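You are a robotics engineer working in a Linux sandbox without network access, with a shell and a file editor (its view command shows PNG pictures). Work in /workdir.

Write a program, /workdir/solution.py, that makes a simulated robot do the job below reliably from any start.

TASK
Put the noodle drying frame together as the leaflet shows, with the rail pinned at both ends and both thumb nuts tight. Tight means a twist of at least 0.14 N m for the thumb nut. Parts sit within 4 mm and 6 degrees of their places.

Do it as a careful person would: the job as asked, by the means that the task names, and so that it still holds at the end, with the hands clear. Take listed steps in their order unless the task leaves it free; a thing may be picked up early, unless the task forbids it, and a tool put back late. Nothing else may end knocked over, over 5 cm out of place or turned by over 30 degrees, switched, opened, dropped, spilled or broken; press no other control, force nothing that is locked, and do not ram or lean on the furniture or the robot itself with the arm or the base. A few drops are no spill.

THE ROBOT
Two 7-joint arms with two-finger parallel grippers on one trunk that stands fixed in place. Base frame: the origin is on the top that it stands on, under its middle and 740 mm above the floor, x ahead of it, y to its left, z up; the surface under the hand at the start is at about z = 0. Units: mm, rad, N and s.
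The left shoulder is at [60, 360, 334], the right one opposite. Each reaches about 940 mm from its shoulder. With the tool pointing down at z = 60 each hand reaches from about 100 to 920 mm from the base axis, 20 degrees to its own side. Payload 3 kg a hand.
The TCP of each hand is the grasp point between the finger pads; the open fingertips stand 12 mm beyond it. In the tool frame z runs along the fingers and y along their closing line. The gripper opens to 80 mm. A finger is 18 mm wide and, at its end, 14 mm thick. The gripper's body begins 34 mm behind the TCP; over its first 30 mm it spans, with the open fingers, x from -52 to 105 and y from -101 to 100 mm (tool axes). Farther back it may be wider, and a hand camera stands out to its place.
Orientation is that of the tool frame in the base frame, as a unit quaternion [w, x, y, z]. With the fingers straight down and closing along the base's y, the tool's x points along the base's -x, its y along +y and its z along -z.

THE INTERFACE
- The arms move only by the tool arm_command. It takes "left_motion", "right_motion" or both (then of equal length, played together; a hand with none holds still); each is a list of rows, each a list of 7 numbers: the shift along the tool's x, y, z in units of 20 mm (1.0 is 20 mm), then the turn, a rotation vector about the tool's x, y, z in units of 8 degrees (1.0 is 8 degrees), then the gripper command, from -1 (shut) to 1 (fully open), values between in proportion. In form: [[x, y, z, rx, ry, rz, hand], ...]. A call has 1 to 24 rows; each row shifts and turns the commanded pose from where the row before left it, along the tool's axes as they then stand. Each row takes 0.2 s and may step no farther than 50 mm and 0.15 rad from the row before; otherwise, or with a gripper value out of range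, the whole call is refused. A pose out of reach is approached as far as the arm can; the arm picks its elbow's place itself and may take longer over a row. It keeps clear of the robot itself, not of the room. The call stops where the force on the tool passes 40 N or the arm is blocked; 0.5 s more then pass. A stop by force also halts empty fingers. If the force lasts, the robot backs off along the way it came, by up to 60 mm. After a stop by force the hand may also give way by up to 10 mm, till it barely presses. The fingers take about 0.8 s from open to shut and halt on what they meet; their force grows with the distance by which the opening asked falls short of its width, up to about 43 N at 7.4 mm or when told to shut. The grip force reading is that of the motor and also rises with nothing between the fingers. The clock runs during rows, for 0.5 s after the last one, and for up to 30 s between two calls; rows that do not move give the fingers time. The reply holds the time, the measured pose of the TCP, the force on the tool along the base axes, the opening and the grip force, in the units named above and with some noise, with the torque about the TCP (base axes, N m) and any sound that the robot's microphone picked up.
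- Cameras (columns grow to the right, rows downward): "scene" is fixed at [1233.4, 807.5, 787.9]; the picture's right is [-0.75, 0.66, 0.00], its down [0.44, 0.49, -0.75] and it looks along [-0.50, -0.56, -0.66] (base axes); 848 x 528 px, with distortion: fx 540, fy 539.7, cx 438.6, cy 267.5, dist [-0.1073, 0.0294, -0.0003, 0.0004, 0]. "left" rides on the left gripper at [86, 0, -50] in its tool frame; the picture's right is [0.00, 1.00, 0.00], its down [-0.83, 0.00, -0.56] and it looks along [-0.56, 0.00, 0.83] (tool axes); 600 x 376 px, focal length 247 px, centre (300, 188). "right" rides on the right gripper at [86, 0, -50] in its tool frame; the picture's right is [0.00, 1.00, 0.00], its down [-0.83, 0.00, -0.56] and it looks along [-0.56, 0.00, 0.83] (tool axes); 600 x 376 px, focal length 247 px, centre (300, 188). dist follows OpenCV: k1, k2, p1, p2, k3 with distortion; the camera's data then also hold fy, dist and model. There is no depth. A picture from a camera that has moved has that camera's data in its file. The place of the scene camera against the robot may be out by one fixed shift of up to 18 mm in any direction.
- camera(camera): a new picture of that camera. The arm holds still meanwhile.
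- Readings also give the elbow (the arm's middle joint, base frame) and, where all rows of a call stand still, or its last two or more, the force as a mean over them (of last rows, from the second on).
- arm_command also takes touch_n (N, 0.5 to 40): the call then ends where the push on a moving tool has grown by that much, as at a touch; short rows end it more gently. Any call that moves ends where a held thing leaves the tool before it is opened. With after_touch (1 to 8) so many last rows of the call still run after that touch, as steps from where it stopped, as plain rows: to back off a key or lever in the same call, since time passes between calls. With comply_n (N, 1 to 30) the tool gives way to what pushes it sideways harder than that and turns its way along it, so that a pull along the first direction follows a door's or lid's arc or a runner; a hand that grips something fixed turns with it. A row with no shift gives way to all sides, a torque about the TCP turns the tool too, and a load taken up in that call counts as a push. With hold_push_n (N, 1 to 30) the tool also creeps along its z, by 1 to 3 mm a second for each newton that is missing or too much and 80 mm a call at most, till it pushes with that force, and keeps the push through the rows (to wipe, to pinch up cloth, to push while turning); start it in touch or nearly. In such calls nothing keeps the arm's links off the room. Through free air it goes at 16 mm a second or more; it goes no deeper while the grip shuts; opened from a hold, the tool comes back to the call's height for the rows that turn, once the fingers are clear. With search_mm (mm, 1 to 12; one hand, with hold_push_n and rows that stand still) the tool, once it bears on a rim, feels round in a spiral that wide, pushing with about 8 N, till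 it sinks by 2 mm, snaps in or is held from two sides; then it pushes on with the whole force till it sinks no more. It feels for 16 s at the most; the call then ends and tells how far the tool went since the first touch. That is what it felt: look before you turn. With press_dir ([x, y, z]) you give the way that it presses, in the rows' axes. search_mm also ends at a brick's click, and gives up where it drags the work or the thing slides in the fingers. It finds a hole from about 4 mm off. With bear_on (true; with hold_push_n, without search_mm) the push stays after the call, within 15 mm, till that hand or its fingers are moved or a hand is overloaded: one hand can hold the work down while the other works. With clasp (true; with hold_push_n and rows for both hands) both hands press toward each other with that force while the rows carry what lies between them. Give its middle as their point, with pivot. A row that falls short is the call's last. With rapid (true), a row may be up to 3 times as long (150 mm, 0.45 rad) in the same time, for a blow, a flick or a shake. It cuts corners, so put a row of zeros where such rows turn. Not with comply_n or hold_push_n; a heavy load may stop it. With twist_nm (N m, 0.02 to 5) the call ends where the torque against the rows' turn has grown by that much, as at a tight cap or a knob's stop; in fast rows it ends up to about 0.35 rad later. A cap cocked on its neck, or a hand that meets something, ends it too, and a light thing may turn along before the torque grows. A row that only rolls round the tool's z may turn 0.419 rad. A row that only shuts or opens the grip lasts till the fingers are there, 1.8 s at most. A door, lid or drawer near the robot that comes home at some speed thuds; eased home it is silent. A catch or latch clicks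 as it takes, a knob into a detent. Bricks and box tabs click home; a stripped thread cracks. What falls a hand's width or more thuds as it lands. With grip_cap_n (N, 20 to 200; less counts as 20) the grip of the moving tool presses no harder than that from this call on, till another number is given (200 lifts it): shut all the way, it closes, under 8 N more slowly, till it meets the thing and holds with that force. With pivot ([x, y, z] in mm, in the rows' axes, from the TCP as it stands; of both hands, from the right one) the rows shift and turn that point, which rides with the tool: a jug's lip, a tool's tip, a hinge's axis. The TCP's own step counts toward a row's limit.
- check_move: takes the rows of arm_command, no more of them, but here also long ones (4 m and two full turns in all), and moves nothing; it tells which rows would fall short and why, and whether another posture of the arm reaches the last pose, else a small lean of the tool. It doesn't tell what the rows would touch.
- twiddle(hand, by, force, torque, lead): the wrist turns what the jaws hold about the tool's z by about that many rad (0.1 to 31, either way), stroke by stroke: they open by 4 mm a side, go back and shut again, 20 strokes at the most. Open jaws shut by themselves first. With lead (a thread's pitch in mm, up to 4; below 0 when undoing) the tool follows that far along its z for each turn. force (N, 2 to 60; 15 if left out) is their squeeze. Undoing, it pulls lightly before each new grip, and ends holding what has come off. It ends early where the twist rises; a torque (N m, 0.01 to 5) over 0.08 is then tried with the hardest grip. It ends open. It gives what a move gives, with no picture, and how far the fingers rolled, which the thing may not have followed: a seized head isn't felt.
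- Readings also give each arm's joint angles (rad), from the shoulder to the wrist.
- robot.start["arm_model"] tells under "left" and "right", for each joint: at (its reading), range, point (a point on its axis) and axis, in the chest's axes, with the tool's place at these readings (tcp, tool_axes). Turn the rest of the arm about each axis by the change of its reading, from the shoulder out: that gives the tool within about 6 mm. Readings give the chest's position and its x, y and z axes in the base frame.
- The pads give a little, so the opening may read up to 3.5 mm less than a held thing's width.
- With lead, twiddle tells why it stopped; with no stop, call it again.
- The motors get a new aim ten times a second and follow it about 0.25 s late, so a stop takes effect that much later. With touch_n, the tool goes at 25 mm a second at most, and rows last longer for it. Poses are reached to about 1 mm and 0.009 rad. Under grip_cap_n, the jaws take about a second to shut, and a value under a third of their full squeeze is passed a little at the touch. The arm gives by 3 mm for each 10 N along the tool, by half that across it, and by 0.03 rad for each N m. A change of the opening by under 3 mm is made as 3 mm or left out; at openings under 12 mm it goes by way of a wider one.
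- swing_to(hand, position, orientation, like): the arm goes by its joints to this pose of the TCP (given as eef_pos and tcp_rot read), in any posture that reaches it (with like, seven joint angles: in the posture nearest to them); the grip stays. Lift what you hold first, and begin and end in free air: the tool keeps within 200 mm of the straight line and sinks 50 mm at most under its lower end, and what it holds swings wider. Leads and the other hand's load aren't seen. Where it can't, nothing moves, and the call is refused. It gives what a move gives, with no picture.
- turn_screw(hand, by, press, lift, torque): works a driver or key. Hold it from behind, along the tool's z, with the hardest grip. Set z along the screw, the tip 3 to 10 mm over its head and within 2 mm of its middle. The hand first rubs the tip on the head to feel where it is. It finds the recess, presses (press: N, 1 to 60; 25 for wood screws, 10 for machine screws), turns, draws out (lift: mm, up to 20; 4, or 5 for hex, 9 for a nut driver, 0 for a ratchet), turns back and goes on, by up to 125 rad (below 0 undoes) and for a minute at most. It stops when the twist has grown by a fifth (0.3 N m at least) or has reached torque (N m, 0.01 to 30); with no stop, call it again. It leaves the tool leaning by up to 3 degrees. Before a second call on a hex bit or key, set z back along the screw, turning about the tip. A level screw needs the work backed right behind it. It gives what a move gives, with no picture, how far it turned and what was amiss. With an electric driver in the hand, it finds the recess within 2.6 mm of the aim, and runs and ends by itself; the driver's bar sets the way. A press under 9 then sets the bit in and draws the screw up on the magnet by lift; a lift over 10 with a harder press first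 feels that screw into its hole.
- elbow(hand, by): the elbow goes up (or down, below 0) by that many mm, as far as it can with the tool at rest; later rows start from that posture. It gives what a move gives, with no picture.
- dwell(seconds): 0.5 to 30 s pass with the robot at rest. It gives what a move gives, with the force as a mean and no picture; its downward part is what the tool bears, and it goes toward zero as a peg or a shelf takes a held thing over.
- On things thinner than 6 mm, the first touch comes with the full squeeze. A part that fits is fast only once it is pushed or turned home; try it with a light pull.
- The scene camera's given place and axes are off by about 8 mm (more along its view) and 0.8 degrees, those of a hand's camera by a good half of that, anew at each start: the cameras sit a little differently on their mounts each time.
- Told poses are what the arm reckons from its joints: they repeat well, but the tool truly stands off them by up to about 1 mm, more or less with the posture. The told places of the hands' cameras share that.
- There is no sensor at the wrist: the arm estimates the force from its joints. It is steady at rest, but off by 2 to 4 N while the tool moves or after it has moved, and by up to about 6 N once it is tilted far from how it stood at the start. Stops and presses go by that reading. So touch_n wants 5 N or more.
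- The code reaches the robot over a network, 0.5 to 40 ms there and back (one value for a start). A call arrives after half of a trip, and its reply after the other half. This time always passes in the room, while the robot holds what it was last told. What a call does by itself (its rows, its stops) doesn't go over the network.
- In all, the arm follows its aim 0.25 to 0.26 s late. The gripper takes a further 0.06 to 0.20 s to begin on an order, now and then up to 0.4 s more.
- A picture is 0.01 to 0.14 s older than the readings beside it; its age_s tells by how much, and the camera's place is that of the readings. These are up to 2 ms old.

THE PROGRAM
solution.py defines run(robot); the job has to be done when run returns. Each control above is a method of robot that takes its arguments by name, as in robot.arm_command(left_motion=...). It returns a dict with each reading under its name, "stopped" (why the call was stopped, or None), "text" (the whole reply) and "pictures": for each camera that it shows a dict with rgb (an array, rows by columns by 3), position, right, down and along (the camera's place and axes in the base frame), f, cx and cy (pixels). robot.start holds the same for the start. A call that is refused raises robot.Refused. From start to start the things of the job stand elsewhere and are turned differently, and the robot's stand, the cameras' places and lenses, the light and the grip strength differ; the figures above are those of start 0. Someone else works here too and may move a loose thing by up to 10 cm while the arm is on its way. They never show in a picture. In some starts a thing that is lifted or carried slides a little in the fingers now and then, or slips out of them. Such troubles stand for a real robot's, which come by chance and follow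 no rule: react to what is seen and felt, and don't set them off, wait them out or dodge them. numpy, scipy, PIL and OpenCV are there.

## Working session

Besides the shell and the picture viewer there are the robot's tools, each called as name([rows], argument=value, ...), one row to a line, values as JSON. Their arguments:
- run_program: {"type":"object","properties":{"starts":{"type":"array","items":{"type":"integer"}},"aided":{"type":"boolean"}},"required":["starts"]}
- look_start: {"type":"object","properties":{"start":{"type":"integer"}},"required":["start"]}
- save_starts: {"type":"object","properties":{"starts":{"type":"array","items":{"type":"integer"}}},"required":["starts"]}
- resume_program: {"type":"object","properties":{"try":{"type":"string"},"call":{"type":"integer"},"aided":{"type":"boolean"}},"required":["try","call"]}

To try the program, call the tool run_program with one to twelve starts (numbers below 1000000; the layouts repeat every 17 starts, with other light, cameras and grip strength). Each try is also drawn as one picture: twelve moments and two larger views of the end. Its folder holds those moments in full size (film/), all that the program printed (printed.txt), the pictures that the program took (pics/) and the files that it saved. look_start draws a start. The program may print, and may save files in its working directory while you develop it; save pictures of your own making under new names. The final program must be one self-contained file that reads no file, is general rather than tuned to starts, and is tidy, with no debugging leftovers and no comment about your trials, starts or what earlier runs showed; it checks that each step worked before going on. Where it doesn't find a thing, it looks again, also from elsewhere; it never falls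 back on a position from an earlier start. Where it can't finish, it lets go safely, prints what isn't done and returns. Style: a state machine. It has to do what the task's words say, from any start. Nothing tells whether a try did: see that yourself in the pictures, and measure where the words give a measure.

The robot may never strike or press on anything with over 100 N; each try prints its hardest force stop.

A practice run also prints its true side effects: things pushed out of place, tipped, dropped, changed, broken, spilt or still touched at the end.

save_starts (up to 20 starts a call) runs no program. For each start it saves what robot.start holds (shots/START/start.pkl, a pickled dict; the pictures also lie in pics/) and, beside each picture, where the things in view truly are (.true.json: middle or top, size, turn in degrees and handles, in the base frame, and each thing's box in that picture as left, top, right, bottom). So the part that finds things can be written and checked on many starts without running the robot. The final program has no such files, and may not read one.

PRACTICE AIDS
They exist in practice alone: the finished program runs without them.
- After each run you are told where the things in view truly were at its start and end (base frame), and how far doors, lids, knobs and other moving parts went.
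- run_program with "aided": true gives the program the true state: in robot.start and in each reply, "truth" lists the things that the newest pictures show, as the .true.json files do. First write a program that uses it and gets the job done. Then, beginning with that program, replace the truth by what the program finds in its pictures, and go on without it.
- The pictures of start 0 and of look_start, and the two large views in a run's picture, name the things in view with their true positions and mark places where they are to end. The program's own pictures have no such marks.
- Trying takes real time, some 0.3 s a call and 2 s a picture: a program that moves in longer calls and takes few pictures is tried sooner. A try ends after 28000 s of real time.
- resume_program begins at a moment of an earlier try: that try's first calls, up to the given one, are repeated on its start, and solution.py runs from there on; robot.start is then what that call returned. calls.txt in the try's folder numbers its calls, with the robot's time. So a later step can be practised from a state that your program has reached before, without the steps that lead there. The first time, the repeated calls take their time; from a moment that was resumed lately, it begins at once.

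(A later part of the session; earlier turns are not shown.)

run_program(starts=[138,139,140,141,142,143,144,145,146,147,148,149], aided=true)

```text
start 138: the program ran to its end; ended at 1226 s after 630 calls; force stops 0; side effects: none; picture: runs/046_start138/film.png
truly, at the start (base frame, mm): frame plank middle [645.0, 156.0, 14.0], turned 82.0 degrees; frame upright middle [691.0, 377.0, 8.0], turned 0.0 degrees; notched arm middle [739.0, 521.0, 11.0], turned -87.0 degrees; locking pin middle [817.0, 202.0, 26.0], turned 90.0 degrees; frame upright middle [690.0, 448.0, 8.0], turned 3.0 degrees; notched arm middle [617.0, 631.0, 11.0], turned 87.0 degrees; locking pin middle [850.0, 311.0, 24.0], turned 171.0 degrees; frame rail middle [762.0, 149.0, 10.0], turned 87.0 degrees; drying rod middle [691.0, -308.0, 16.0], turned 175.0 degrees; drying rod middle [694.0, -268.0, 16.0], turned 175.0 degrees; drying rod middle [699.0, -224.0, 16.0], turned 175.0 degrees; drying rod middle [703.0, -183.0, 16.0], turned 175.0 degrees; drying rod middle [707.0, -141.0, 16.0], turned 175.0 degrees; drying rod middle [711.0, -99.0, 16.0], turned 175.0 degrees; thumb nut middle [747.0, -43.0, 8.0], turned -110.0 degrees; thumb nut middle [833.0, 67.0, 8.0], turned -143.0 degrees
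truly, at the end (base frame, mm): frame plank middle [646.0, 155.0, 14.0], turned 82.0 degrees; frame upright middle [661.0, 270.0, 118.0], turned -98.0 degrees; notched arm middle [630.0, 42.0, 209.0], turned -98.0 degrees; locking pin middle [628.0, 24.0, 101.0], turned -103.0 degrees; frame upright middle [630.0, 42.0, 118.0], turned -99.0 degrees; notched arm middle [661.0, 270.0, 209.0], turned 82.0 degrees; locking pin middle [665.0, 289.0, 101.0], turned 138.0 degrees; frame rail middle [646.0, 157.0, 97.0], turned 82.0 degrees; drying rod middle [678.0, 153.0, 217.0], turned -98.0 degrees; drying rod middle [614.0, 161.0, 217.0], turned -98.0 degrees; drying rod middle [584.0, 165.0, 217.0], turned -98.0 degrees; drying rod middle [554.0, 168.0, 217.0], turned -98.0 degrees; drying rod middle [737.0, 144.0, 217.0], turned -98.0 degrees; drying rod middle [707.0, 148.0, 217.0], turned -98.0 degrees; thumb nut middle [630.0, 42.0, 228.0], turned -119.0 degrees; thumb nut middle [661.0, 270.0, 228.0], turned -15.0 degrees
The frame is together.

start 139: the program ran to its end; ended at 1190 s after 607 calls; force stops 0; side effects: none; picture: runs/046_start139/film.png
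truly, at the start (base frame, mm): frame plank middle [563.0, 115.0, 14.0], turned -94.0 degrees; frame upright middle [735.0, 324.0, 8.0], turned 4.0 degrees; notched arm middle [648.0, 491.0, 11.0], turned 81.0 degrees; locking pin middle [811.0, 72.0, 24.0], turned -95.0 degrees; frame upright middle [705.0, 407.0, 8.0], turned -1.0 degrees; notched arm middle [736.0, 644.0, 11.0], turned -25.0 degrees; locking pin middle [807.0, 256.0, 24.0], turned 110.0 degrees; frame rail middle [729.0, 111.0, 10.0], turned -94.0 degrees; drying rod middle [635.0, -354.0, 16.0], turned 167.0 degrees; drying rod middle [643.0, -315.0, 16.0], turned 167.0 degrees; drying rod middle [653.0, -272.0, 16.0], turned 167.0 degrees; drying rod middle [662.0, -231.0, 16.0], turned 167.0 degrees; drying rod middle [671.0, -190.0, 16.0], turned 167.0 degrees; drying rod middle [681.0, -149.0, 16.0], turned 167.0 degrees; thumb nut middle [814.0, -42.0, 8.0], turned 158.0 degrees; thumb nut middle [830.0, 15.0, 8.0], turned -40.0 degrees
truly, at the end (base frame, mm): frame plank middle [563.0, 115.0, 14.0], turned -94.0 degrees; frame upright middle [572.0, 230.0, 118.0], turned -95.0 degrees; notched arm middle [554.0, 0.0, 209.0], turned 85.0 degrees; frame upright middle [554.0, 0.0, 118.0], turned -95.0 degrees; notched arm middle [572.0, 230.0, 209.0], turned -95.0 degrees; locking pin middle [553.0, -18.0, 101.0], turned -95.0 degrees; frame rail middle [563.0, 115.0, 97.0], turned -94.0 degrees; drying rod middle [626.0, 111.0, 217.0], turned 86.0 degrees; drying rod middle [472.0, 121.0, 217.0], turned -94.0 degrees; drying rod middle [532.0, 118.0, 217.0], turned -94.0 degrees; drying rod middle [655.0, 109.0, 217.0], turned -94.0 degrees; drying rod middle [596.0, 112.0, 217.0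], turned -94.0 degrees; drying rod middle [502.0, 119.0, 217.0], turned -94.0 degrees; thumb nut middle [572.0, 230.0, 228.0], turned -177.0 degrees; thumb nut middle [554.0, 0.0, 228.0], turned -148.0 degrees
The frame is together.

start 140: the program ran to its end; ended at 1648 s after 876 calls; force stops 0; side effects: none; picture: runs/046_start140/film.png
truly, at the start (base frame, mm): frame plank middle [385.0, -127.0, 14.0], turned -84.0 degrees; frame upright middle [439.0, 116.0, 8.0], turned 13.0 degrees; notched arm middle [420.0, 272.0, 11.0], turned 90.0 degrees; locking pin middle [519.0, 45.0, 24.0], turned -21.0 degrees; frame upright middle [447.0, 207.0, 8.0], turned 6.0 degrees; notched arm middle [288.0, 415.0, 11.0], turned 105.0 degrees; locking pin middle [598.0, 114.0, 24.0], turned -104.0 degrees; frame rail middle [502.0, -160.0, 10.0], turned 90.0 degrees; drying rod middle [425.0, -568.0, 16.0], turned -179.0 degrees; drying rod middle [424.0, -529.0, 16.0], turned -179.0 degrees; drying rod middle [423.0, -485.0, 16.0], turned -179.0 degrees; drying rod middle [422.0, -443.0, 16.0], turned -179.0 degrees; drying rod middle [421.0, -401.0, 16.0], turned -179.0 degrees; drying rod middle [420.0, -359.0, 16.0], turned -179.0 degrees; thumb nut middle [583.0, -216.0, 8.0], turned 2.0 degrees; thumb nut middle [584.0, -148.0, 8.0], turned -72.0 degrees
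truly, at the end (base frame, mm): frame plank middle [385.0, -123.0, 14.0], turned -84.0 degrees; frame upright middle [374.0, -8.0, 118.0], turned -85.0 degrees; notched arm middle [374.0, -8.0, 209.0], turned 95.0 degrees; frame upright middle [397.0, -237.0, 118.0], turned -85.0 degrees; notched arm middle [397.0, -237.0, 209.0], turned -84.0 degrees; locking pin middle [399.0, -256.0, 101.0], turned -131.0 degrees; frame rail middle [385.0, -123.0, 97.0], turned -84.0 degrees; drying rod middle [447.0, -118.0, 217.0], turned -84.0 degrees; drying rod middle [418.0, -121.0, 217.0], turned -85.0 degrees; drying rod middle [354.0, -126.0, 217.0], turned -84.0 degrees; drying rod middle [477.0, -116.0, 217.0], turned 96.0 degrees; drying rod middle [295.0, -133.0, 217.0], turned -84.0 degrees; drying rod middle [325.0, -130.0, 217.0], turned -84.0 degrees; thumb nut middle [374.0, -8.0, 228.0], turned 37.0 degrees; thumb nut middle [397.0, -237.0, 228.0], turned 158.0 degrees
Trouble: something has been moved.
The frame is together.

start 141: the program ran to its end; ended at 1354 s after 695 calls; force stops 0; side effects: none; picture: runs/046_start141/film.png
truly, at the start (base frame, mm): frame plank middle [591.0, 135.0, 14.0], turned 104.0 degrees; frame upright middle [687.0, 360.0, 8.0], turned 9.0 degrees; notched arm middle [843.0, 459.0, 11.0], turned -176.0 degrees; locking pin middle [777.0, 270.0, 24.0], turned 166.0 degrees; frame upright middle [660.0, 474.0, 8.0], turned 0.0 degrees; notched arm middle [631.0, 707.0, 11.0], turned -165.0 degrees; locking pin middle [879.0, 316.0, 24.0], turned -168.0 degrees; frame rail middle [726.0, 143.0, 10.0], turned 87.0 degrees; drying rod middle [646.0, -307.0, 16.0], turned 169.0 degrees; drying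 rod middle [654.0, -268.0, 16.0], turned 169.0 degrees; drying rod middle [662.0, -225.0, 16.0], turned 169.0 degrees; drying rod middle [671.0, -183.0, 16.0], turned 169.0 degrees; drying rod middle [679.0, -142.0, 16.0], turned 169.0 degrees; drying rod middle [687.0, -101.0, 16.0], turned 169.0 degrees; thumb nut middle [778.0, 138.0, 8.0], turned -87.0 degrees; thumb nut middle [803.0, 59.0, 8.0], turned 100.0 degrees
truly, at the end (base frame, mm): frame plank middle [593.0, 136.0, 14.0], turned 104.0 degrees; frame upright middle [564.0, 248.0, 118.0], turned -76.0 degrees; notched arm middle [564.0, 248.0, 209.0], turned 104.0 degrees; locking pin middle [560.0, 265.0, 101.0], turned 169.0 degrees; frame upright middle [621.0, 25.0, 118.0], turned -76.0 degrees; notched arm middle [621.0, 25.0, 209.0], turned 104.0 degrees; locking pin middle [626.0, 5.0, 101.0], turned -4.0 degrees; frame rail middle [593.0, 134.0, 97.0], turned 104.0 degrees; drying rod middle [653.0, 151.0, 217.0], turned -76.0 degrees; drying rod middle [533.0, 122.0, 217.0], turned 104.0 degrees; drying rod middle [562.0, 128.0, 217.0], turned -76.0 degrees; drying rod middle [503.0, 113.0, 217.0], turned -76.0 degrees; drying rod middle [623.0, 143.0, 217.0], turned 104.0 degrees; drying rod middle [682.0, 159.0, 217.0], turned 104.0 degrees; thumb nut middle [621.0, 25.0, 228.0], turned -104.0 degrees; thumb nut middle [564.0, 248.0, 228.0], turned 159.0 degrees
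The frame is together.

start 142: the program ran to its end; ended at 594 s after 327 calls; force stops 0; side effects: none; picture: runs/046_start142/film.png
truly, at the start (base frame, mm): frame plank middle [643.0, 164.0, 14.0], turned 97.0 degrees; frame upright middle [672.0, 366.0, 8.0], turned 5.0 degrees; notched arm middle [682.0, 545.0, 11.0], turned 95.0 degrees; locking pin middle [860.0, 127.0, 24.0], turned 61.0 degrees; frame upright middle [703.0, 453.0, 8.0], turned -3.0 degrees; notched arm middle [523.0, 675.0, 11.0], turned -136.0 degrees; locking pin middle [813.0, 303.0, 24.0], turned 20.0 degrees; frame rail middle [755.0, 142.0, 10.0], turned 89.0 degrees; drying rod middle [657.0, -324.0, 16.0], turned 178.0 degrees; drying rod middle [659.0, -284.0, 16.0], turned 178.0 degrees; drying rod middle [661.0, -240.0, 16.0], turned 178.0 degrees; drying rod middle [663.0, -198.0, 16.0], turned 178.0 degrees; drying rod middle [665.0, -156.0, 16.0], turned 178.0 degrees; drying rod middle [666.0, -114.0, 16.0], turned 178.0 degrees; thumb nut middle [822.0, -23.0, 8.0], turned 51.0 degrees; thumb nut middle [806.0, 98.0, 8.0], turned 103.0 degrees
truly, at the end (base frame, mm): frame plank middle [645.0, 164.0, 14.0], turned 97.0 degrees; frame upright middle [708.0, 290.0, 32.0], turned -173.0 degrees; notched arm middle [682.0, 545.0, 11.0], turned 95.0 degrees; locking pin middle [480.0, 13.0, 24.0], turned 103.0 degrees; frame upright middle [631.0, 279.0, 118.0], turned -83.0 degrees; notched arm middle [523.0, 675.0, 11.0], turned -136.0 degrees; locking pin middle [624.0, 374.0, 24.0], turned -22.0 degrees; frame rail middle [624.0, 446.0, 10.0], turned -180.0 degrees; drying rod middle [657.0, -324.0, 16.0], turned 178.0 degrees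; drying rod middle [659.0, -284.0, 16.0], turned 178.0 degrees; drying rod middle [661.0, -240.0, 16.0], turned 178.0 degrees; drying rod middle [663.0, -198.0, 16.0], turned 178.0 degrees; drying rod middle [665.0, -156.0, 16.0], turned 178.0 degrees; drying rod middle [666.0, -114.0, 16.0], turned 178.0 degrees; thumb nut middle [408.0, -57.0, 8.0], turned -132.0 degrees; thumb nut middle [481.0, 552.0, 8.0], turned -136.0 degrees
Trouble: the upright has slipped out of the fingers.
Trouble: the upright does not lie where it was thought to.
Trouble: no upright can be taken to its place.
Trouble: no upright can be taken to its place.
Trouble: no upright can be taken to its place.
Trouble: no upright can be taken to its place.
Trouble: no upright can be taken to its place.
Trouble: no upright can be taken to its place.
Trouble: no upright can be taken to its place.
Trouble: no upright can be taken to its place.
Trouble: no upright can be taken to its place.
Not done: upright, rail, pin, pin, arm, arm, nut, nut, rod, rod, rod, rod, rod, rod

start 143: the program ran to its end; ended at 1305 s after 673 calls; force stops 0; side effects: none; picture: runs/046_start143/film.png
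truly, at the start (base frame, mm): frame plank middle [642.0, 236.0, 14.0], turned 95.0 degrees; frame upright middle [706.0, 456.0, 8.0], turned 8.0 degrees; notched arm middle [563.0, 627.0, 11.0], turned -87.0 degrees; locking pin middle [834.0, 284.0, 26.0], turned 88.0 degrees; frame upright middle [663.0, 536.0, 8.0], turned -1.0 degrees; notched arm middle [743.0, 758.0, 11.0], turned -51.0 degrees; locking pin middle [850.0, 431.0, 24.0], turned -169.0 degrees; frame rail middle [743.0, 231.0, 10.0], turned 89.0 degrees; drying rod middle [660.0, -216.0, 16.0], turned 164.0 degrees; drying rod middle [671.0, -178.0, 16.0], turned 164.0 degrees; drying rod middle [684.0, -136.0, 16.0], turned 164.0 degrees; drying rod middle [696.0, -95.0, 16.0], turned 164.0 degrees; drying rod middle [708.0, -55.0, 16.0], turned 164.0 degrees; drying rod middle [720.0, -15.0, 16.0], turned 164.0 degrees; thumb nut middle [790.0, 115.0, 8.0], turned 39.0 degrees; thumb nut middle [833.0, 179.0, 8.0], turned -165.0 degrees
truly, at the end (base frame, mm): frame plank middle [644.0, 235.0, 14.0], turned 95.0 degrees; frame upright middle [634.0, 350.0, 118.0], turned -85.0 degrees; notched arm middle [653.0, 120.0, 209.0], turned -85.0 degrees; locking pin middle [655.0, 102.0, 101.0], turned -101.0 degrees; frame upright middle [653.0, 121.0, 118.0], turned -85.0 degrees; notched arm middle [634.0, 351.0, 209.0], turned -85.0 degrees; locking pin middle [633.0, 368.0, 101.0], turned 159.0 degrees; frame rail middle [644.0, 235.0, 97.0], turned -85.0 degrees; drying rod middle [551.0, 230.0, 217.0], turned -85.0 degrees; drying rod middle [581.0, 231.0, 217.0], turned -85.0 degrees; drying rod middle [735.0, 243.0, 217.0], turned -85.0 degrees; drying rod middle [676.0, 239.0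, 217.0], turned -85.0 degrees; drying rod middle [705.0, 240.0, 217.0], turned -85.0 degrees; drying rod middle [612.0, 234.0, 217.0], turned 95.0 degrees; thumb nut middle [653.0, 121.0, 228.0], turned 151.0 degrees; thumb nut middle [634.0, 350.0, 228.0], turned -147.0 degrees
Trouble: the fingers missed the nut.
The frame is together.

start 144: the program ran to its end; ended at 1349 s after 705 calls; force stops 0; side effects: none; picture: runs/046_start144/film.png
truly, at the start (base frame, mm): frame plank middle [623.0, 222.0, 14.0], turned 98.0 degrees; frame upright middle [690.0, 470.0, 8.0], turned 3.0 degrees; notched arm middle [649.0, 626.0, 11.0], turned 88.0 degrees; locking pin middle [832.0, 237.0, 24.0], turned 133.0 degrees; frame upright middle [711.0, 539.0, 8.0], turned 3.0 degrees; notched arm middle [619.0, 743.0, 11.0], turned -86.0 degrees; locking pin middle [858.0, 438.0, 24.0], turned 147.0 degrees; frame rail middle [745.0, 251.0, 10.0], turned 92.0 degrees; drying rod middle [714.0, -210.0, 16.0], turned -167.0 degrees; drying rod middle [705.0, -171.0, 16.0], turned -167.0 degrees; drying rod middle [696.0, -128.0, 16.0], turned -167.0 degrees; drying rod middle [686.0, -87.0, 16.0], turned -167.0 degrees; drying rod middle [677.0, -46.0, 16.0], turned -167.0 degrees; drying rod middle [668.0, -5.0, 16.0], turned -167.0 degrees; thumb nut middle [820.0, 77.0, 8.0], turned -46.0 degrees; thumb nut middle [860.0, 169.0, 8.0], turned -103.0 degrees
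truly, at the end (base frame, mm): frame plank middle [625.0, 222.0, 14.0], turned 98.0 degrees; frame upright middle [641.0, 108.0, 118.0], turned -82.0 degrees; notched arm middle [609.0, 336.0, 209.0], turned 98.0 degrees; locking pin middle [644.0, 88.0, 101.0], turned -55.0 degrees; frame upright middle [609.0, 336.0, 118.0], turned -83.0 degrees; notched arm middle [641.0, 107.0, 209.0], turned -82.0 degrees; frame rail middle [625.0, 220.0, 97.0], turned 98.0 degrees; drying rod middle [533.0, 209.0, 217.0], turned -82.0 degrees; drying rod middle [563.0, 213.0, 217.0], turned -82.0 degrees; drying rod middle [657.0, 226.0, 217.0], turned -82.0 degrees; drying rod middle [717.0, 235.0, 217.0], turned 98.0 degrees; drying rod middle [687.0, 229.0, 217.0], turned 98.0 degrees; drying rod middle [594.0, 216.0, 217.0], turned -82.0 degrees; thumb nut middle [641.0, 108.0, 228.0], turned 0.0 degrees; thumb nut middle [609.0, 336.0, 228.0], turned 169.0 degrees
The frame is together.

start 145: the program ran to its end; ended at 1269 s after 653 calls; force stops 0; side effects: none; picture: runs/046_start145/film.png
truly, at the start (base frame, mm): frame plank middle [660.0, 153.0, 14.0], turned -88.0 degrees; frame upright middle [730.0, 363.0, 8.0], turned 9.0 degrees; notched arm middle [638.0, 688.0, 11.0], turned -97.0 degrees; locking pin middle [829.0, 216.0, 26.0], turned 88.0 degrees; frame upright middle [722.0, 441.0, 8.0], turned 6.0 degrees; notched arm middle [722.0, 567.0, 11.0], turned -82.0 degrees; locking pin middle [793.0, 221.0, 24.0], turned -88.0 degrees; frame rail middle [750.0, 150.0, 10.0], turned 90.0 degrees; drying rod middle [711.0, -301.0, 16.0], turned -172.0 degrees; drying rod middle [705.0, -262.0, 16.0], turned -172.0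 degrees; drying rod middle [698.0, -218.0, 16.0], turned -172.0 degrees; drying rod middle [692.0, -176.0, 16.0], turned -172.0 degrees; drying rod middle [686.0, -135.0, 16.0], turned -172.0 degrees; drying rod middle [680.0, -93.0, 16.0], turned -172.0 degrees; thumb nut middle [838.0, 78.0, 8.0], turned 150.0 degrees; thumb nut middle [791.0, 160.0, 8.0], turned 80.0 degrees
truly, at the end (base frame, mm): frame plank middle [661.0, 153.0, 14.0], turned -88.0 degrees; frame upright middle [665.0, 38.0, 118.0], turned -88.0 degrees; notched arm middle [657.0, 268.0, 209.0], turned -88.0 degrees; locking pin middle [666.0, 19.0, 101.0], turned -140.0 degrees; frame upright middle [657.0, 268.0, 118.0], turned -89.0 degrees; notched arm middle [665.0, 38.0, 209.0], turned -88.0 degrees; locking pin middle [656.0, 286.0, 101.0], turned -85.0 degrees; frame rail middle [661.0, 152.0, 97.0], turned 92.0 degrees; drying rod middle [569.0, 151.0, 217.0], turned -88.0 degrees; drying rod middle [629.0, 152.0, 217.0], turned -88.0 degrees; drying rod middle [599.0, 152.0, 217.0], turned -88.0 degrees; drying rod middle [693.0, 154.0, 217.0], turned -88.0 degrees; drying rod middle [753.0, 156.0, 217.0], turned -88.0 degrees; drying rod middle [723.0, 155.0, 217.0], turned -88.0 degrees; thumb nut middle [657.0, 268.0, 228.0], turned -96.0 degrees; thumb nut middle [665.0, 38.0, 228.0], turned 126.0 degrees
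The frame is together.

start 146: the program ran to its end; ended at 1303 s after 693 calls; force stops 0; side effects: none; picture: runs/046_start146/film.png
truly, at the start (base frame, mm): frame plank middle [640.0, 273.0, 14.0], turned 93.0 degrees; frame upright middle [658.0, 476.0, 8.0], turned -2.0 degrees; notched arm middle [725.0, 629.0, 11.0], turned 98.0 degrees; locking pin middle [834.0, 208.0, 24.0], turned 168.0 degrees; frame upright middle [698.0, 556.0, 8.0], turned 6.0 degrees; notched arm middle [680.0, 787.0, 11.0], turned -85.0 degrees; locking pin middle [871.0, 313.0, 24.0], turned -140.0 degrees; frame rail middle [741.0, 250.0, 10.0], turned 87.0 degrees; drying rod middle [668.0, -209.0, 16.0], turned -163.0 degrees; drying rod middle [657.0, -171.0, 16.0], turned -163.0 degrees; drying rod middle [643.0, -129.0, 16.0], turned -163.0 degrees; drying rod middle [631.0, -89.0, 16.0], turned -163.0 degrees; drying rod middle [618.0, -49.0, 16.0], turned -163.0 degrees; drying rod middle [606.0, -9.0, 16.0], turned -163.0 degrees; thumb nut middle [834.0, 107.0, 8.0], turned 89.0 degrees; thumb nut middle [808.0, 156.0, 8.0], turned -57.0 degrees
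truly, at the end (base frame, mm): frame plank middle [641.0, 272.0, 14.0], turned 93.0 degrees; frame upright middle [636.0, 387.0, 118.0], turned -87.0 degrees; notched arm middle [636.0, 387.0, 209.0], turned 93.0 degrees; locking pin middle [647.0, 137.0, 101.0], turned -20.0 degrees; frame upright middle [647.0, 157.0, 118.0], turned -88.0 degrees; notched arm middle [647.0, 157.0, 209.0], turned -87.0 degrees; locking pin middle [635.0, 405.0, 101.0], turned -159.0 degrees; frame rail middle [641.0, 270.0, 97.0], turned 93.0 degrees; drying rod middle [549.0, 268.0, 217.0], turned -87.0 degrees; drying rod middle [579.0, 269.0, 217.0], turned -87.0 degrees; drying rod middle [704.0, 275.0, 217.0], turned -87.0 degrees; drying rod middle [673.0, 273.0, 217.0], turned 93.0 degrees; drying rod middle [734.0, 276.0, 217.0], turned -87.0 degrees; drying rod middle [610.0, 270.0, 217.0], turned -87.0 degrees; thumb nut middle [636.0, 387.0, 228.0], turned 171.0 degrees; thumb nut middle [647.0, 157.0, 228.0], turned -55.0 degrees
Trouble: the nut has slipped out of the fingers.
The frame is together.

start 147: the program ran to its end; ended at 1457 s after 779 calls; force stops 0; side effects: none; picture: runs/046_start147/film.png
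truly, at the start (base frame, mm): frame plank middle [647.0, 83.0, 14.0], turned -86.0 degrees; frame upright middle [642.0, 308.0, 8.0], turned 0.0 degrees; notched arm middle [753.0, 458.0, 11.0], turned -89.0 degrees; locking pin middle [849.0, 233.0, 26.0], turned 106.0 degrees; frame upright middle [757.0, 394.0, 8.0], turned 3.0 degrees; notched arm middle [669.0, 616.0, 11.0], turned 43.0 degrees; locking pin middle [787.0, 290.0, 24.0], turned -64.0 degrees; frame rail middle [750.0, 100.0, 10.0], turned 90.0 degrees; drying rod middle [718.0, -365.0, 16.0], turned -168.0 degrees; drying rod middle [709.0, -326.0, 16.0], turned -168.0 degrees; drying rod middle [700.0, -283.0, 16.0], turned -168.0 degrees; drying rod middle [691.0, -242.0, 16.0], turned -168.0 degrees; drying rod middle [682.0, -201.0, 16.0], turned -168.0 degrees; drying rod middle [673.0, -160.0, 16.0], turned -168.0 degrees; thumb nut middle [840.0, -12.0, 8.0], turned 130.0 degrees; thumb nut middle [792.0, 96.0, 8.0], turned 104.0 degrees
truly, at the end (base frame, mm): frame plank middle [647.0, 83.0, 14.0], turned -86.0 degrees; frame upright middle [639.0, 198.0, 118.0], turned -87.0 degrees; notched arm middle [639.0, 198.0, 209.0], turned -86.0 degrees; locking pin middle [656.0, -52.0, 101.0], turned 61.0 degrees; frame upright middle [655.0, -32.0, 118.0], turned 94.0 degrees; notched arm middle [655.0, -32.0, 209.0], turned -86.0 degrees; locking pin middle [637.0, 216.0, 101.0], turned -77.0 degrees; frame rail middle [647.0, 82.0, 97.0], turned 94.0 degrees; drying rod middle [679.0, 85.0, 217.0], turned -86.0 degrees; drying rod middle [585.0, 79.0, 217.0], turned -86.0 degrees; drying rod middle [616.0, 79.0, 217.0], turned -86.0 degrees; drying rod middle [709.0, 88.0, 217.0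], turned -86.0 degrees; drying rod middle [555.0, 76.0, 217.0], turned -86.0 degrees; drying rod middle [738.0, 89.0, 217.0], turned -86.0 degrees; thumb nut middle [655.0, -32.0, 228.0], turned -128.0 degrees; thumb nut middle [639.0, 198.0, 228.0], turned 38.0 degrees
Trouble: something is in the way where the nut was to be put down.
Trouble: something has been moved.
The frame is together.

start 148: the program ran to its end; ended at 1193 s after 612 calls; force stops 0; side effects: none; picture: runs/046_start148/film.png
truly, at the start (base frame, mm): frame plank middle [573.0, 166.0, 14.0], turned -102.0 degrees; frame upright middle [693.0, 375.0, 8.0], turned 9.0 degrees; notched arm middle [702.0, 519.0, 11.0], turned 88.0 degrees; locking pin middle [777.0, 228.0, 24.0], turned -174.0 degrees; frame upright middle [690.0, 448.0, 8.0], turned 3.0 degrees; notched arm middle [701.0, 713.0, 11.0], turned 139.0 degrees; locking pin middle [856.0, 272.0, 26.0], turned -103.0 degrees; frame rail middle [712.0, 152.0, 10.0], turned 98.0 degrees; drying rod middle [711.0, -284.0, 16.0], turned -161.0 degrees; drying rod middle [698.0, -247.0, 16.0], turned -161.0 degrees; drying rod middle [683.0, -205.0, 16.0], turned -161.0 degrees; drying rod middle [670.0, -165.0, 16.0], turned -161.0 degrees; drying rod middle [656.0, -125.0, 16.0], turned -161.0 degrees; drying rod middle [643.0, -86.0, 16.0], turned -161.0 degrees; thumb nut middle [825.0, 0.0, 8.0], turned -94.0 degrees; thumb nut middle [778.0, 141.0, 8.0], turned -17.0 degrees
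truly, at the end (base frame, mm): frame plank middle [574.0, 165.0, 14.0], turned -102.0 degrees; frame upright middle [598.0, 277.0, 118.0], turned -102.0 degrees; notched arm middle [598.0, 277.0, 209.0], turned 78.0 degrees; locking pin middle [547.0, 35.0, 101.0], turned -1.0 degrees; frame upright middle [550.0, 52.0, 118.0], turned -103.0 degrees; notched arm middle [550.0, 52.0, 209.0], turned 77.0 degrees; frame rail middle [574.0, 166.0, 97.0], turned 78.0 degrees; drying rod middle [606.0, 159.0, 217.0], turned -102.0 degrees; drying rod middle [543.0, 170.0, 217.0], turned -102.0 degrees; drying rod middle [484.0, 185.0, 217.0], turned -102.0 degrees; drying rod middle [513.0, 176.0, 217.0], turned -102.0 degrees; drying rod middle [635.0, 151.0, 217.0], turned -102.0 degrees; drying rod middle [664.0, 145.0, 217.0], turned -102.0 degrees; thumb nut middle [550.0, 52.0, 228.0], turned 150.0 degrees; thumb nut middle [598.0, 277.0, 228.0], turned -5.0 degrees
Trouble: the arm has slipped out of the fingers.
The frame is together.

start 149: the program ran to its end; ended at 1595 s after 740 calls; force stops 0; side effects: none; picture: runs/046_start149/film.png
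truly, at the start (base frame, mm): frame plank middle [636.0, 103.0, 14.0], turned 81.0 degrees; frame upright middle [772.0, 321.0, 8.0], turned 11.0 degrees; notched arm middle [612.0, 532.0, 11.0], turned -92.0 degrees; locking pin middle [757.0, 119.0, 24.0], turned -170.0 degrees; frame upright middle [716.0, 415.0, 8.0], turned -5.0 degrees; notched arm middle [735.0, 643.0, 11.0], turned -64.0 degrees; locking pin middle [752.0, 237.0, 24.0], turned -6.0 degrees; frame rail middle [800.0, 100.0, 10.0], turned 90.0 degrees; drying rod middle [681.0, -325.0, 16.0], turned 172.0 degrees; drying rod middle [687.0, -286.0, 16.0], turned 172.0 degrees; drying rod middle [693.0, -242.0, 16.0], turned 172.0 degrees; drying rod middle [699.0, -201.0, 16.0], turned 172.0 degrees; drying rod middle [705.0, -159.0, 16.0], turned 172.0 degrees; drying rod middle [711.0, -118.0, 16.0], turned 172.0 degrees; thumb nut middle [854.0, -29.0, 8.0], turned -12.0 degrees; thumb nut middle [893.0, 72.0, 8.0], turned 74.0 degrees
truly, at the end (base frame, mm): frame plank middle [637.0, 103.0, 14.0], turned 81.0 degrees; frame upright middle [656.0, 216.0, 118.0], turned -99.0 degrees; notched arm middle [619.0, -11.0, 209.0], turned -99.0 degrees; locking pin middle [616.0, -30.0, 101.0], turned 22.0 degrees; frame upright middle [619.0, -11.0, 118.0], turned -99.0 degrees; notched arm middle [656.0, 216.0, 209.0], turned -99.0 degrees; frame rail middle [638.0, 103.0, 97.0], turned 81.0 degrees; drying rod middle [669.0, 98.0, 217.0], turned -99.0 degrees; drying rod middle [699.0, 93.0, 217.0], turned -99.0 degrees; drying rod middle [606.0, 107.0, 217.0], turned -99.0 degrees; drying rod middle [577.0, 112.0, 217.0], turned -99.0 degrees; drying rod middle [728.0, 87.0, 217.0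], turned -99.0 degrees; drying rod middle [547.0, 116.0, 217.0], turned -99.0 degrees; thumb nut middle [619.0, -11.0, 228.0], turned -81.0 degrees; thumb nut middle [656.0, 216.0, 228.0], turned -160.0 degrees
Trouble: the nut does not get tight.
Trouble: the rod has slipped out of the fingers.
The frame is together.
```

```bash
cd /workdir; grep -h JUDGE runs/046*/log.txt | cut -c1-150; grep -nE "^(PLAN|TROUBLE|SEEK|GONE|FETCH|CHECKPOINT|LOOSE|  along upr)" runs/046_start142/log.txt | cut -c1-260 | tail -32
```

```text
JUDGE upright 1.9 1.3 | rail 2.1 | pin 1.9 1.4 | arm 1.9 1.2 | nut 1.9 1.2 | rod 1.8 1.7 2.5 1.6 1.5 0.9 t 1225.4 yaw [0, -1] [0] [0, 0] [0, 0, 0, 0, 
JUDGE upright 1.3 1.3 | rail 0.5 | pin 0.9 1.1 | arm 1.2 1.2 | nut 1.2 1.2 | rod 0.9 0.9 1.2 1.3 1.2 0.5 t 1189.4 yaw [-1, -1] [0] [-1, -1] [0, 0, 0, 
JUDGE upright 1.3 1.5 | rail 0.5 | pin 267.7 0.6 | arm 1.2 1.4 | nut 1.2 1.4 | rod 1.6 1.8 0.9 1.8 1.5 2.7 t 1648.2 yaw [-1, -1] [0] [-1, 0] [0, -1, 0
JUDGE upright 1.6 1.2 | rail 2.1 | pin 1.2 1.3 | arm 1.6 1.1 | nut 1.6 1.1 | rod 0.8 0.3 1.3 0.3 1.0 1.1 t 1354.0 yaw [0, 0] [0] [0, 0] [0, 0, 0, 0, 0
JUDGE upright 231.8 0.5 | rail 296.0 | pin 198.0 109.3 | arm 534.7 335.4 | nut 350.3 381.2 | rod 359.0 351.4 346.3 343.9 346.8 352.3 t 594.1 yaw [-90,
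JUDGE upright 2.0 0.8 | rail 0.5 | pin 1.0 1.0 | arm 1.2 0.5 | nut 1.9 0.6 | rod 0.7 0.9 1.2 1.8 1.9 3.3 t 1304.8 yaw [0, 0] [0] [0, 0] [0, 0, 0, 0, 0
JUDGE upright 1.0 1.0 | rail 2.1 | pin 1.4 1.9 | arm 0.2 0.9 | nut 0.9 0.9 | rod 0.9 1.7 0.6 1.7 0.7 0.9 t 1349.2 yaw [0, -1] [0] [0, 0] [0, 0, 0, 0, 
JUDGE upright 1.1 1.1 | rail 1.1 | pin 1.1 0.6 | arm 0.9 0.9 | nut 0.9 0.9 | rod 1.2 1.2 0.2 0.2 0.3 0.3 t 1268.5 yaw [0, -1] [0] [0, 0] [0, 0, 0, 0, 
JUDGE upright 1.0 1.5 | rail 2.1 | pin 1.6 1.4 | arm 0.8 1.4 | nut 0.8 1.4 | rod 1.4 1.1 0.7 1.0 0.3 0.8 t 1302.6 yaw [0, -1] [0] [0, 0] [0, 0, 0, 0, 
JUDGE upright 0.9 0.9 | rail 1.1 | pin 1.1 1.5 | arm 0.7 0.7 | nut 0.7 0.7 | rod 0.7 0.4 2.0 0.3 0.7 0.9 t 1457.4 yaw [-1, 0] [0] [0, 0] [0, 0, 0, 0, 
JUDGE upright 1.6 0.7 | rail 1.1 | pin 1.2 1.5 | arm 1.5 0.5 | nut 1.5 0.5 | rod 0.9 1.9 1.7 1.0 1.2 0.9 t 1193.4 yaw [0, -1] [0] [0, -1] [0, 0, 0, 0,
JUDGE upright 0.8 1.9 | rail 1.1 | pin 0.8 0.6 | arm 0.6 1.8 | nut 0.6 1.8 | rod 1.6 0.8 0.4 1.2 1.4 1.7 t 1594.8 yaw [0, 0] [0] [0, 0] [0, 0, 0, 0, 0
264:  along upright [(np.float64(0.379), 32)] 0.665
265:  along upright [] []
266:  along upright [(np.float64(0.399), 39)] 0.635
267:  along upright [] []
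268:  along upright [(np.float64(0.317), 40)] 0.358
269:  along upright [(np.float64(0.266), 22)] 0.325
270:  along upright [(np.float64(0.493), 36)] 0.429
271:  along upright [(np.float64(0.285), 38)] 0.327
272:  along upright [(np.float64(0.516), 17)] 0.607
273:  along upright [] []
274:  along upright [(np.float64(0.554), 38), (np.float64(0.582), 44)] 0.445
275:  along upright [(np.float64(0.49), 40), (np.float64(0.49), 40)] 0.424
276:  along upright [(np.float64(0.615), 20), (np.float64(0.516), 37)] 0.592
277:  along upright [(np.float64(0.551), 20), (np.float64(0.554), 19)] 0.498
278:SEEK 747.9219611441579 346.66235025656704 [('nut', [480.0, 554.0, 0.0, 0.0, 0.0, 0.0], 0.98), ('upright', [768.29, 353.19, 14.76, 89.88, 42.87, -115.75], 0.9)] []
279:PLAN upright left 30.25 [792.54 442.57   8.  ] [  -8.85   -0.     55.   -147.45   -0.01 -103.23] False cpu 149.0
288:  along upright [(np.float64(0.666), 52), (np.float64(0.633), 59)] 0.505
289:TROUBLE the upright does not lie where it was thought to
309:PLAN upright left 30.23 [844.2  436.62   7.99] [  -8.86   -0.     55.   -147.45   -0.01 -103.23] False cpu 167.9
318:  along upright [] []
374:CHECKPOINT 01 call 199 cpu 169.6
375:PLAN rail left 0.24 [754.7  141.34   9.95] [  -0.     -0.      4.55 -179.98    0.     -0.01] [624. 446.  10.] cpu 172.1
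417:PLAN pin left 0.5 [813.61 303.21  28.99] [ -1.65   9.36  18.48 105.68 -88.67  51.54] [624. 374.  29.] cpu 181.0
445:TROUBLE no upright can be taken to its place
467:TROUBLE no upright can be taken to its place
486:TROUBLE no upright can be taken to its place
505:TROUBLE no upright can be taken to its place
524:TROUBLE no upright can be taken to its place
543:TROUBLE no upright can be taken to its place
562:TROUBLE no upright can be taken to its place
581:TROUBLE no upright can be taken to its place
600:TROUBLE no upright can be taken to its place
```

```bash
cd /workdir && grep -nE "screwed|twidd|TROUBLE|REACH nut|fingers rolled" runs/046_start149/log.txt | cut -c1-200 | head -64
```

```text
688:REACH nut right 0.09 [-0.01  0.04  7.49] [  -0.04    0.13   16.    146.95 -102.89    1.21]
691:#364 t=595.4 twidd r [620.1, -9.8, 242.1] F[2.2, -0.8, -1.8] gap 38.5 {'by': 12.57, 'lead': 1.0, 'torque': 0.22} 
692:     fingers rolled: 12.566 | strokes: 5
698:  screwed 12.566 [0.02 0.06 5.84] [[619.0, -11.0, 232.0], [444.0, 625.0, 8.0]]
700:#368 t=646.5 twidd r [618.2, -11.7, 240.5] F[2.7, 2.0, -1.3] gap 38.5 {'by': 12.57, 'lead': 1.0, 'torque': 0.22} 
701:     fingers rolled: 12.566 | strokes: 5
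707:  screwed 12.566 [-0.14  0.11  2.95] [[619.0, -11.0, 230.0], [444.0, 625.0, 8.0]]
709:#372 t=698.0 twidd r [617.1, -11.2, 238.6] F[2.2, 1.4, -0.8] gap 39.0 {'by': 12.57, 'lead': 1.0, 'torque': 0.22} 
710:     fingers rolled: 12.566 | strokes: 5
717:  screwed 12.566 [-0.15  0.11  0.91] [[619.0, -11.0, 228.0], [444.0, 625.0, 8.0]]
719:#376 t=712.7 twidd r [619.2, -10.9, 237.1] F[0.4, 0.8, 0.7] gap 36.9 {'by': 12.57, 'lead': 1.0, 'torque': 0.22} STOP the twist at the wrist rose to the
720:     fingers rolled: 0.314 | strokes: 2
727:  screwed 0.314 [-0.1   0.15  0.97] [[619.0, -11.0, 228.0], [444.0, 625.0, 8.0]]
729:#380 t=726.4 twidd r [618.7, -10.6, 237.2] F[0.3, 1.0, 1.3] gap 35.9 {'by': 12.57, 'lead': 1.0, 'torque': 0.22} STOP the twist at the wrist rose to the
730:     fingers rolled: 0.035 | strokes: 2
738:  screwed 0.035 [-0.1   0.13  0.88] [[619.0, -11.0, 228.0], [444.0, 625.0, 8.0]]
819:REACH nut left 0.0 [ 0.04 -0.    6.83] [  -0.01   -0.14   16.   -137.33 -115.23   -1.12]
822:#427 t=822.7 twidd l [655.3, 216.8, 242.0] F[1.1, -0.9, 0.8] gap 38.2 {'by': 12.57, 'lead': 1.0, 'torque': 0.22} 
823:     fingers rolled: 12.566 | strokes: 5
829:  screwed 12.566 [0.13 0.01 5.39] [[619.0, -11.0, 228.0], [656.0, 216.0, 232.0]]
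831:#431 t=874.1 twidd l [655.7, 215.6, 239.7] F[1.7, -1.0, 0.5] gap 38.2 {'by': 12.57, 'lead': 1.0, 'torque': 0.22} 
832:     fingers rolled: 12.566 | strokes: 5
838:  screwed 12.566 [ 0.11 -0.03  3.51] [[619.0, -11.0, 228.0], [656.0, 216.0, 230.0]]
840:#435 t=926.6 twidd l [656.5, 215.0, 238.1] F[1.7, -0.2, -0.4] gap 37.7 {'by': 12.57, 'lead': 1.0, 'torque': 0.22} 
841:     fingers rolled: 12.566 | strokes: 5
847:  screwed 12.566 [0.02 0.   1.57] [[619.0, -11.0, 228.0], [656.0, 216.0, 228.0]]
849:#439 t=950.0 twidd l [657.2, 215.2, 237.5] F[1.2, -1.1, 0.4] gap 39.0 {'by': 12.57, 'lead': 1.0, 'torque': 0.22} STOP the twist at the wrist rose to the
850:     fingers rolled: 0.384 | strokes: 2
857:  screwed 0.384 [0.08 0.07 1.19] [[619.0, -11.0, 228.0], [656.0, 216.0, 228.0]]
859:#443 t=988.0 twidd l [654.1, 217.4, 237.0] F[1.5, -0.2, 0.5] gap 36.1 {'by': 12.57, 'lead': 1.0, 'torque': 0.22} STOP the twist at the wrist rose to the
860:     fingers rolled: 3.543 | strokes: 5
867:  screwed 3.543 [0.1  0.05 0.95] [[619.0, -11.0, 228.0], [656.0, 216.0, 228.0]]
869:#447 t=1018.6 twidd l [656.0, 216.2, 236.7] F[1.6, -0.5, 1.0] gap 37.2 {'by': 12.57, 'lead': 1.0, 'torque': 0.22} STOP the twist at the wrist rose to the
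870:     fingers rolled: 3.526 | strokes: 4
876:  screwed 3.526 [ 0.12 -0.    0.96] [[619.0, -11.0, 228.0], [656.0, 216.0, 228.0]]
878:#451 t=1047.8 twidd l [655.3, 216.8, 237.4] F[1.9, 0.3, 0.2] gap 36.1 {'by': 12.57, 'lead': 1.0, 'torque': 0.22} STOP the twist at the wrist rose to the
879:     fingers rolled: 3.421 | strokes: 4
885:  screwed 3.421 [0.1  0.01 1.  ] [[619.0, -11.0, 228.0], [656.0, 216.0, 228.0]]
887:#455 t=1077.1 twidd l [655.9, 215.6, 237.2] F[1.5, 0.4, 0.2] gap 36.4 {'by': 12.57, 'lead': 1.0, 'torque': 0.22} STOP the twist at the wrist rose to the
888:     fingers rolled: 3.403 | strokes: 4
894:  screwed 3.403 [0.08 0.02 0.85] [[619.0, -11.0, 228.0], [656.0, 216.0, 228.0]]
896:#459 t=1106.9 twidd l [656.1, 215.8, 236.9] F[1.2, -0.2, 0.7] gap 36.1 {'by': 12.57, 'lead': 1.0, 'torque': 0.22} STOP the twist at the wrist rose to the
897:     fingers rolled: 3.421 | strokes: 4
903:  screwed 3.421 [0.07 0.02 0.96] [[619.0, -11.0, 228.0], [656.0, 216.0, 228.0]]
905:#463 t=1136.4 twidd l [655.6, 215.7, 236.9] F[1.2, 0.4, 1.2] gap 35.9 {'by': 12.57, 'lead': 1.0, 'torque': 0.22} STOP the twist at the wrist rose to the
906:     fingers rolled: 3.403 | strokes: 4
912:  screwed 3.403 [0.06 0.04 1.  ] [[619.0, -11.0, 228.0], [656.0, 216.0, 228.0]]
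914:TROUBLE the nut does not get tight
976:REACH nut left 0.09 [-0.1  -0.06  0.56] [   0.03   -0.     16.    -89.9  -155.7     0.13]
979:#499 t=1191.6 twidd l [655.6, 216.1, 236.7] F[0.2, 0.3, 0.4] gap 39.3 {'by': 12.57, 'lead': 1.0, 'torque': 0.22} STOP the twist at the wrist rose to the
980:     fingers rolled: 0.384 | strokes: 2
986:  screwed 0.384 [0.05 0.04 1.08] [[619.0, -11.0, 228.0], [656.0, 216.0, 228.0]]
988:#503 t=1222.2 twidd l [654.7, 217.1, 237.6] F[1.0, 0.4, 0.0] gap 37.2 {'by': 12.57, 'lead': 1.0, 'torque': 0.22} STOP the twist at the wrist rose to the
989:     fingers rolled: 4.904 | strokes: 4
995:  screwed 4.904 [0.09 0.03 0.87] [[619.0, -11.0, 228.0], [656.0, 216.0, 228.0]]
997:#507 t=1249.9 twidd l [656.0, 215.7, 237.0] F[2.4, 0.2, 0.5] gap 36.4 {'by': 12.57, 'lead': 1.0, 'torque': 0.22} STOP the twist at the wrist rose to the
998:     fingers rolled: 3.211 | strokes: 4
1005:  screwed 3.211 [ 0.24 -0.02  0.49] [[619.0, -11.0, 228.0], [656.0, 216.0, 228.0]]
1007:#511 t=1266.7 twidd l [655.6, 216.1, 237.1] F[2.0, 0.9, 0.2] gap 38.2 {'by': 12.57, 'lead': 1.0, 'torque': 0.22} STOP the twist at the wrist rose to the
1008:     fingers rolled: 0.681 | strokes: 2
1015:  screwed 0.681 [0.06 0.02 0.87] [[619.0, -11.0, 228.0], [656.0, 216.0, 228.0]]
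1292:TROUBLE the rod has slipped out of the fingers
```

```bash
cd /workdir && grep -l "twidd" runs/0[012]*/log.txt; for f in $(grep -l "twidd" runs/0[012]*/log.txt | tail -3); do echo $f; grep -E "twidd|rolled|oment|yaw|M\[" $f | cut -c1-220 | tail -32; done
```

```text
runs/020_start2/log.txt
runs/021_start2/log.txt
runs/023_start2/log.txt
runs/020_start2/log.txt
[('thumb nut', [630.0, 43.0, 234.0], {'yaw': -108.0, 'tilt': 0, 'foot_top_z': [226.0, 242.0]}), ('thumb nut', [833.0, 67.0, 8.0], {'yaw': -143.0, 'tilt': 0, 'foot_top_z': [0.0, 16.0]})]
#271 t=351.0 twidd r [629.7, 43.1, 239.5] F[0.2, 0.2, 0.3] gap 38.5 {'by': 6.28, 'lead': 1.0, 'torque': 0.2} 
     fingers rolled: 6.283 | strokes: 4
[('thumb nut', [630.0, 42.0, 233.0], {'yaw': -107.0, 'tilt': 0, 'foot_top_z': [225.0, 241.0]}), ('thumb nut', [833.0, 67.0, 8.0], {'yaw': -143.0, 'tilt': 0, 'foot_top_z': [0.0, 16.0]})]
#273 t=380.8 twidd r [629.9, 44.2, 238.0] F[-0.5, 1.5, 0.0] gap 38.1 {'by': 6.28, 'lead': 1.0, 'torque': 0.2} 
     fingers rolled: 6.283 | strokes: 4
[('thumb nut', [630.0, 42.0, 232.0], {'yaw': -91.0, 'tilt': 0, 'foot_top_z': [224.0, 240.0]}), ('thumb nut', [833.0, 67.0, 8.0], {'yaw': -143.0, 'tilt': 0, 'foot_top_z': [0.0, 16.0]})]
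#275 t=409.5 twidd r [630.1, 44.3, 237.0] F[-0.8, 1.2, -1.6] gap 36.1 {'by': 6.28, 'lead': 1.0, 'torque': 0.2} 
     fingers rolled: 6.283 | strokes: 4
[('thumb nut', [630.0, 42.0, 231.0], {'yaw': -91.0, 'tilt': 0, 'foot_top_z': [223.0, 239.0]}), ('thumb nut', [833.0, 67.0, 8.0], {'yaw': -143.0, 'tilt': 0, 'foot_top_z': [0.0, 16.0]})]
#277 t=438.8 twidd r [629.9, 43.3, 235.7] F[-0.4, 2.0, -0.9] gap 36.1 {'by': 6.28, 'lead': 1.0, 'torque': 0.2} 
     fingers rolled: 6.283 | strokes: 4
[('thumb nut', [630.0, 42.0, 230.0], {'yaw': -91.0, 'tilt': 0, 'foot_top_z': [222.0, 238.0]}), ('thumb nut', [833.0, 67.0, 8.0], {'yaw': -143.0, 'tilt': 0, 'foot_top_z': [0.0, 16.0]})]
#279 t=468.4 twidd r [630.1, 42.6, 234.5] F[-0.5, 0.9, 0.2] gap 36.1 {'by': 6.28, 'lead': 1.0, 'torque': 0.2} 
     fingers rolled: 6.283 | strokes: 4
[('thumb nut', [630.0, 42.0, 229.0], {'yaw': -91.0, 'tilt': 0, 'foot_top_z': [221.0, 237.0]}), ('thumb nut', [833.0, 67.0, 8.0], {'yaw': -143.0, 'tilt': 0, 'foot_top_z': [0.0, 16.0]})]
runs/021_start2/log.txt
#1 t=506.0 twidd r [632.0, 44.3, 233.0] F[-0.7, 0.4, -1.0] gap 36.1 {'by': 12.0, 'lead': 1.0, 'torque': 0.2} the twist at the wrist rose to the torque asked for
     fingers rolled: 6.789 | strokes: 5 | stopped: the twist at the wrist rose to the torque asked for
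[('frame plank', [646.0, 156.0, 14.0], {'yaw': 82.0, 'tilt': 0, 'foot_top_z': [0.0, 28.0]}), ('notched arm', [630.0, 42.0, 209.0], {'yaw': -99.0, 'tilt': 0, 'foot_top_z': [198.0, 220.0]}), ('notched arm', [661.0, 271.0, 
#3 t=518.0 twidd r [631.6, 44.8, 233.0] F[0.0, 1.3, -0.9] gap 36.1 {'by': 12.0, 'lead': 1.0, 'torque': 0.2} the twist at the wrist rose to the torque asked for
     fingers rolled: 0.0 | strokes: 2 | stopped: the twist at the wrist rose to the torque asked for
[('frame plank', [646.0, 156.0, 14.0], {'yaw': 82.0, 'tilt': 0, 'foot_top_z': [0.0, 28.0]}), ('notched arm', [630.0, 42.0, 209.0], {'yaw': -99.0, 'tilt': 0, 'foot_top_z': [198.0, 220.0]}), ('notched arm', [661.0, 271.0, 
#5 t=530.2 twidd r [631.4, 44.9, 232.7] F[0.0, 0.6, -0.8] gap 36.6 {'by': 12.0, 'lead': 1.0, 'torque': 0.2} the twist at the wrist rose to the torque asked for
     fingers rolled: 0.035 | strokes: 2 | stopped: the twist at the wrist rose to the torque asked for
[('frame plank', [646.0, 156.0, 14.0], {'yaw': 82.0, 'tilt': 0, 'foot_top_z': [0.0, 28.0]}), ('notched arm', [630.0, 42.0, 209.0], {'yaw': -100.0, 'tilt': 0, 'foot_top_z': [198.0, 220.0]}), ('notched arm', [661.0, 271.0,
runs/023_start2/log.txt
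#268 t=370.5 twidd r [627.8, 41.6, 240.7] F[-0.4, 0.9, -1.3] gap 37.9 {'by': 12.57, 'lead': 1.0, 'torque': 0.22} 
     fingers rolled: 12.566 | strokes: 6
  screwed 12.566 4.35 {'plank': 0.96, 'upright': 0.96, 'rail': 0.71, 'arm': 0.0, 'pin': 0.0, 'nut': 0.78} [('thumb nut', [630.0, 42.0, 232.0], {'yaw': -90.0, 'tilt': 0, 'foot_top_z': [224.0, 240.0]}), ('thumb nut', [833.
#271 t=423.7 twidd r [628.6, 42.1, 237.6] F[-0.8, 1.2, -1.3] gap 36.0 {'by': 12.57, 'lead': 1.0, 'torque': 0.22} 
     fingers rolled: 12.566 | strokes: 6
  screwed 12.566 2.29 {'plank': 0.97, 'upright': 1.0, 'rail': 0.68, 'arm': 0.0, 'pin': 0.0, 'nut': 0.83} [('thumb nut', [630.0, 42.0, 230.0], {'yaw': -92.0, 'tilt': 0, 'foot_top_z': [222.0, 238.0]}), ('thumb nut', [833.0
#274 t=474.8 twidd r [628.9, 42.3, 235.9] F[-0.7, 1.2, -0.6] gap 36.0 {'by': 12.57, 'lead': 1.0, 'torque': 0.22} 
     fingers rolled: 12.566 | strokes: 6
  screwed 12.566 0.39 {'plank': 0.97, 'upright': 0.95, 'rail': 0.66, 'arm': 0.0, 'pin': 0.0, 'nut': 0.78} [('thumb nut', [630.0, 42.0, 228.0], {'yaw': -91.0, 'tilt': 0, 'foot_top_z': [220.0, 236.0]}), ('thumb nut', [833.
#277 t=489.1 twidd r [628.5, 41.6, 235.5] F[-1.4, 0.2, -1.2] gap 36.0 {'by': 12.57, 'lead': 1.0, 'torque': 0.22} the twist at the wrist rose to the torque asked for
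     fingers rolled: 0.035 | strokes: 2 | stopped: the twist at the wrist rose to the torque asked for
  screwed 0.035 0.39 {'plank': 0.97, 'upright': 1.0, 'rail': 0.77, 'arm': 1.0, 'pin': 0.0, 'nut': 0.86} [('thumb nut', [630.0, 42.0, 228.0], {'yaw': -106.0, 'tilt': 0, 'foot_top_z': [220.0, 236.0]}), ('thumb nut', [833.0
#280 t=504.8 twidd r [628.8, 41.5, 236.3] F[-0.3, 0.9, -1.2] gap 37.9 {'by': 12.57, 'lead': 1.0, 'torque': 0.22} the twist at the wrist rose to the torque asked for
     fingers rolled: 0.367 | strokes: 2 | stopped: the twist at the wrist rose to the torque asked for
  screwed 0.367 0.26 {'plank': 0.97, 'upright': 1.0, 'rail': 0.8, 'arm': 0.96, 'pin': 0.0, 'nut': 0.79} [('thumb nut', [630.0, 42.0, 228.0], {'yaw': -109.0, 'tilt': 0, 'foot_top_z': [220.0, 236.0]}), ('thumb nut', [833.0
```

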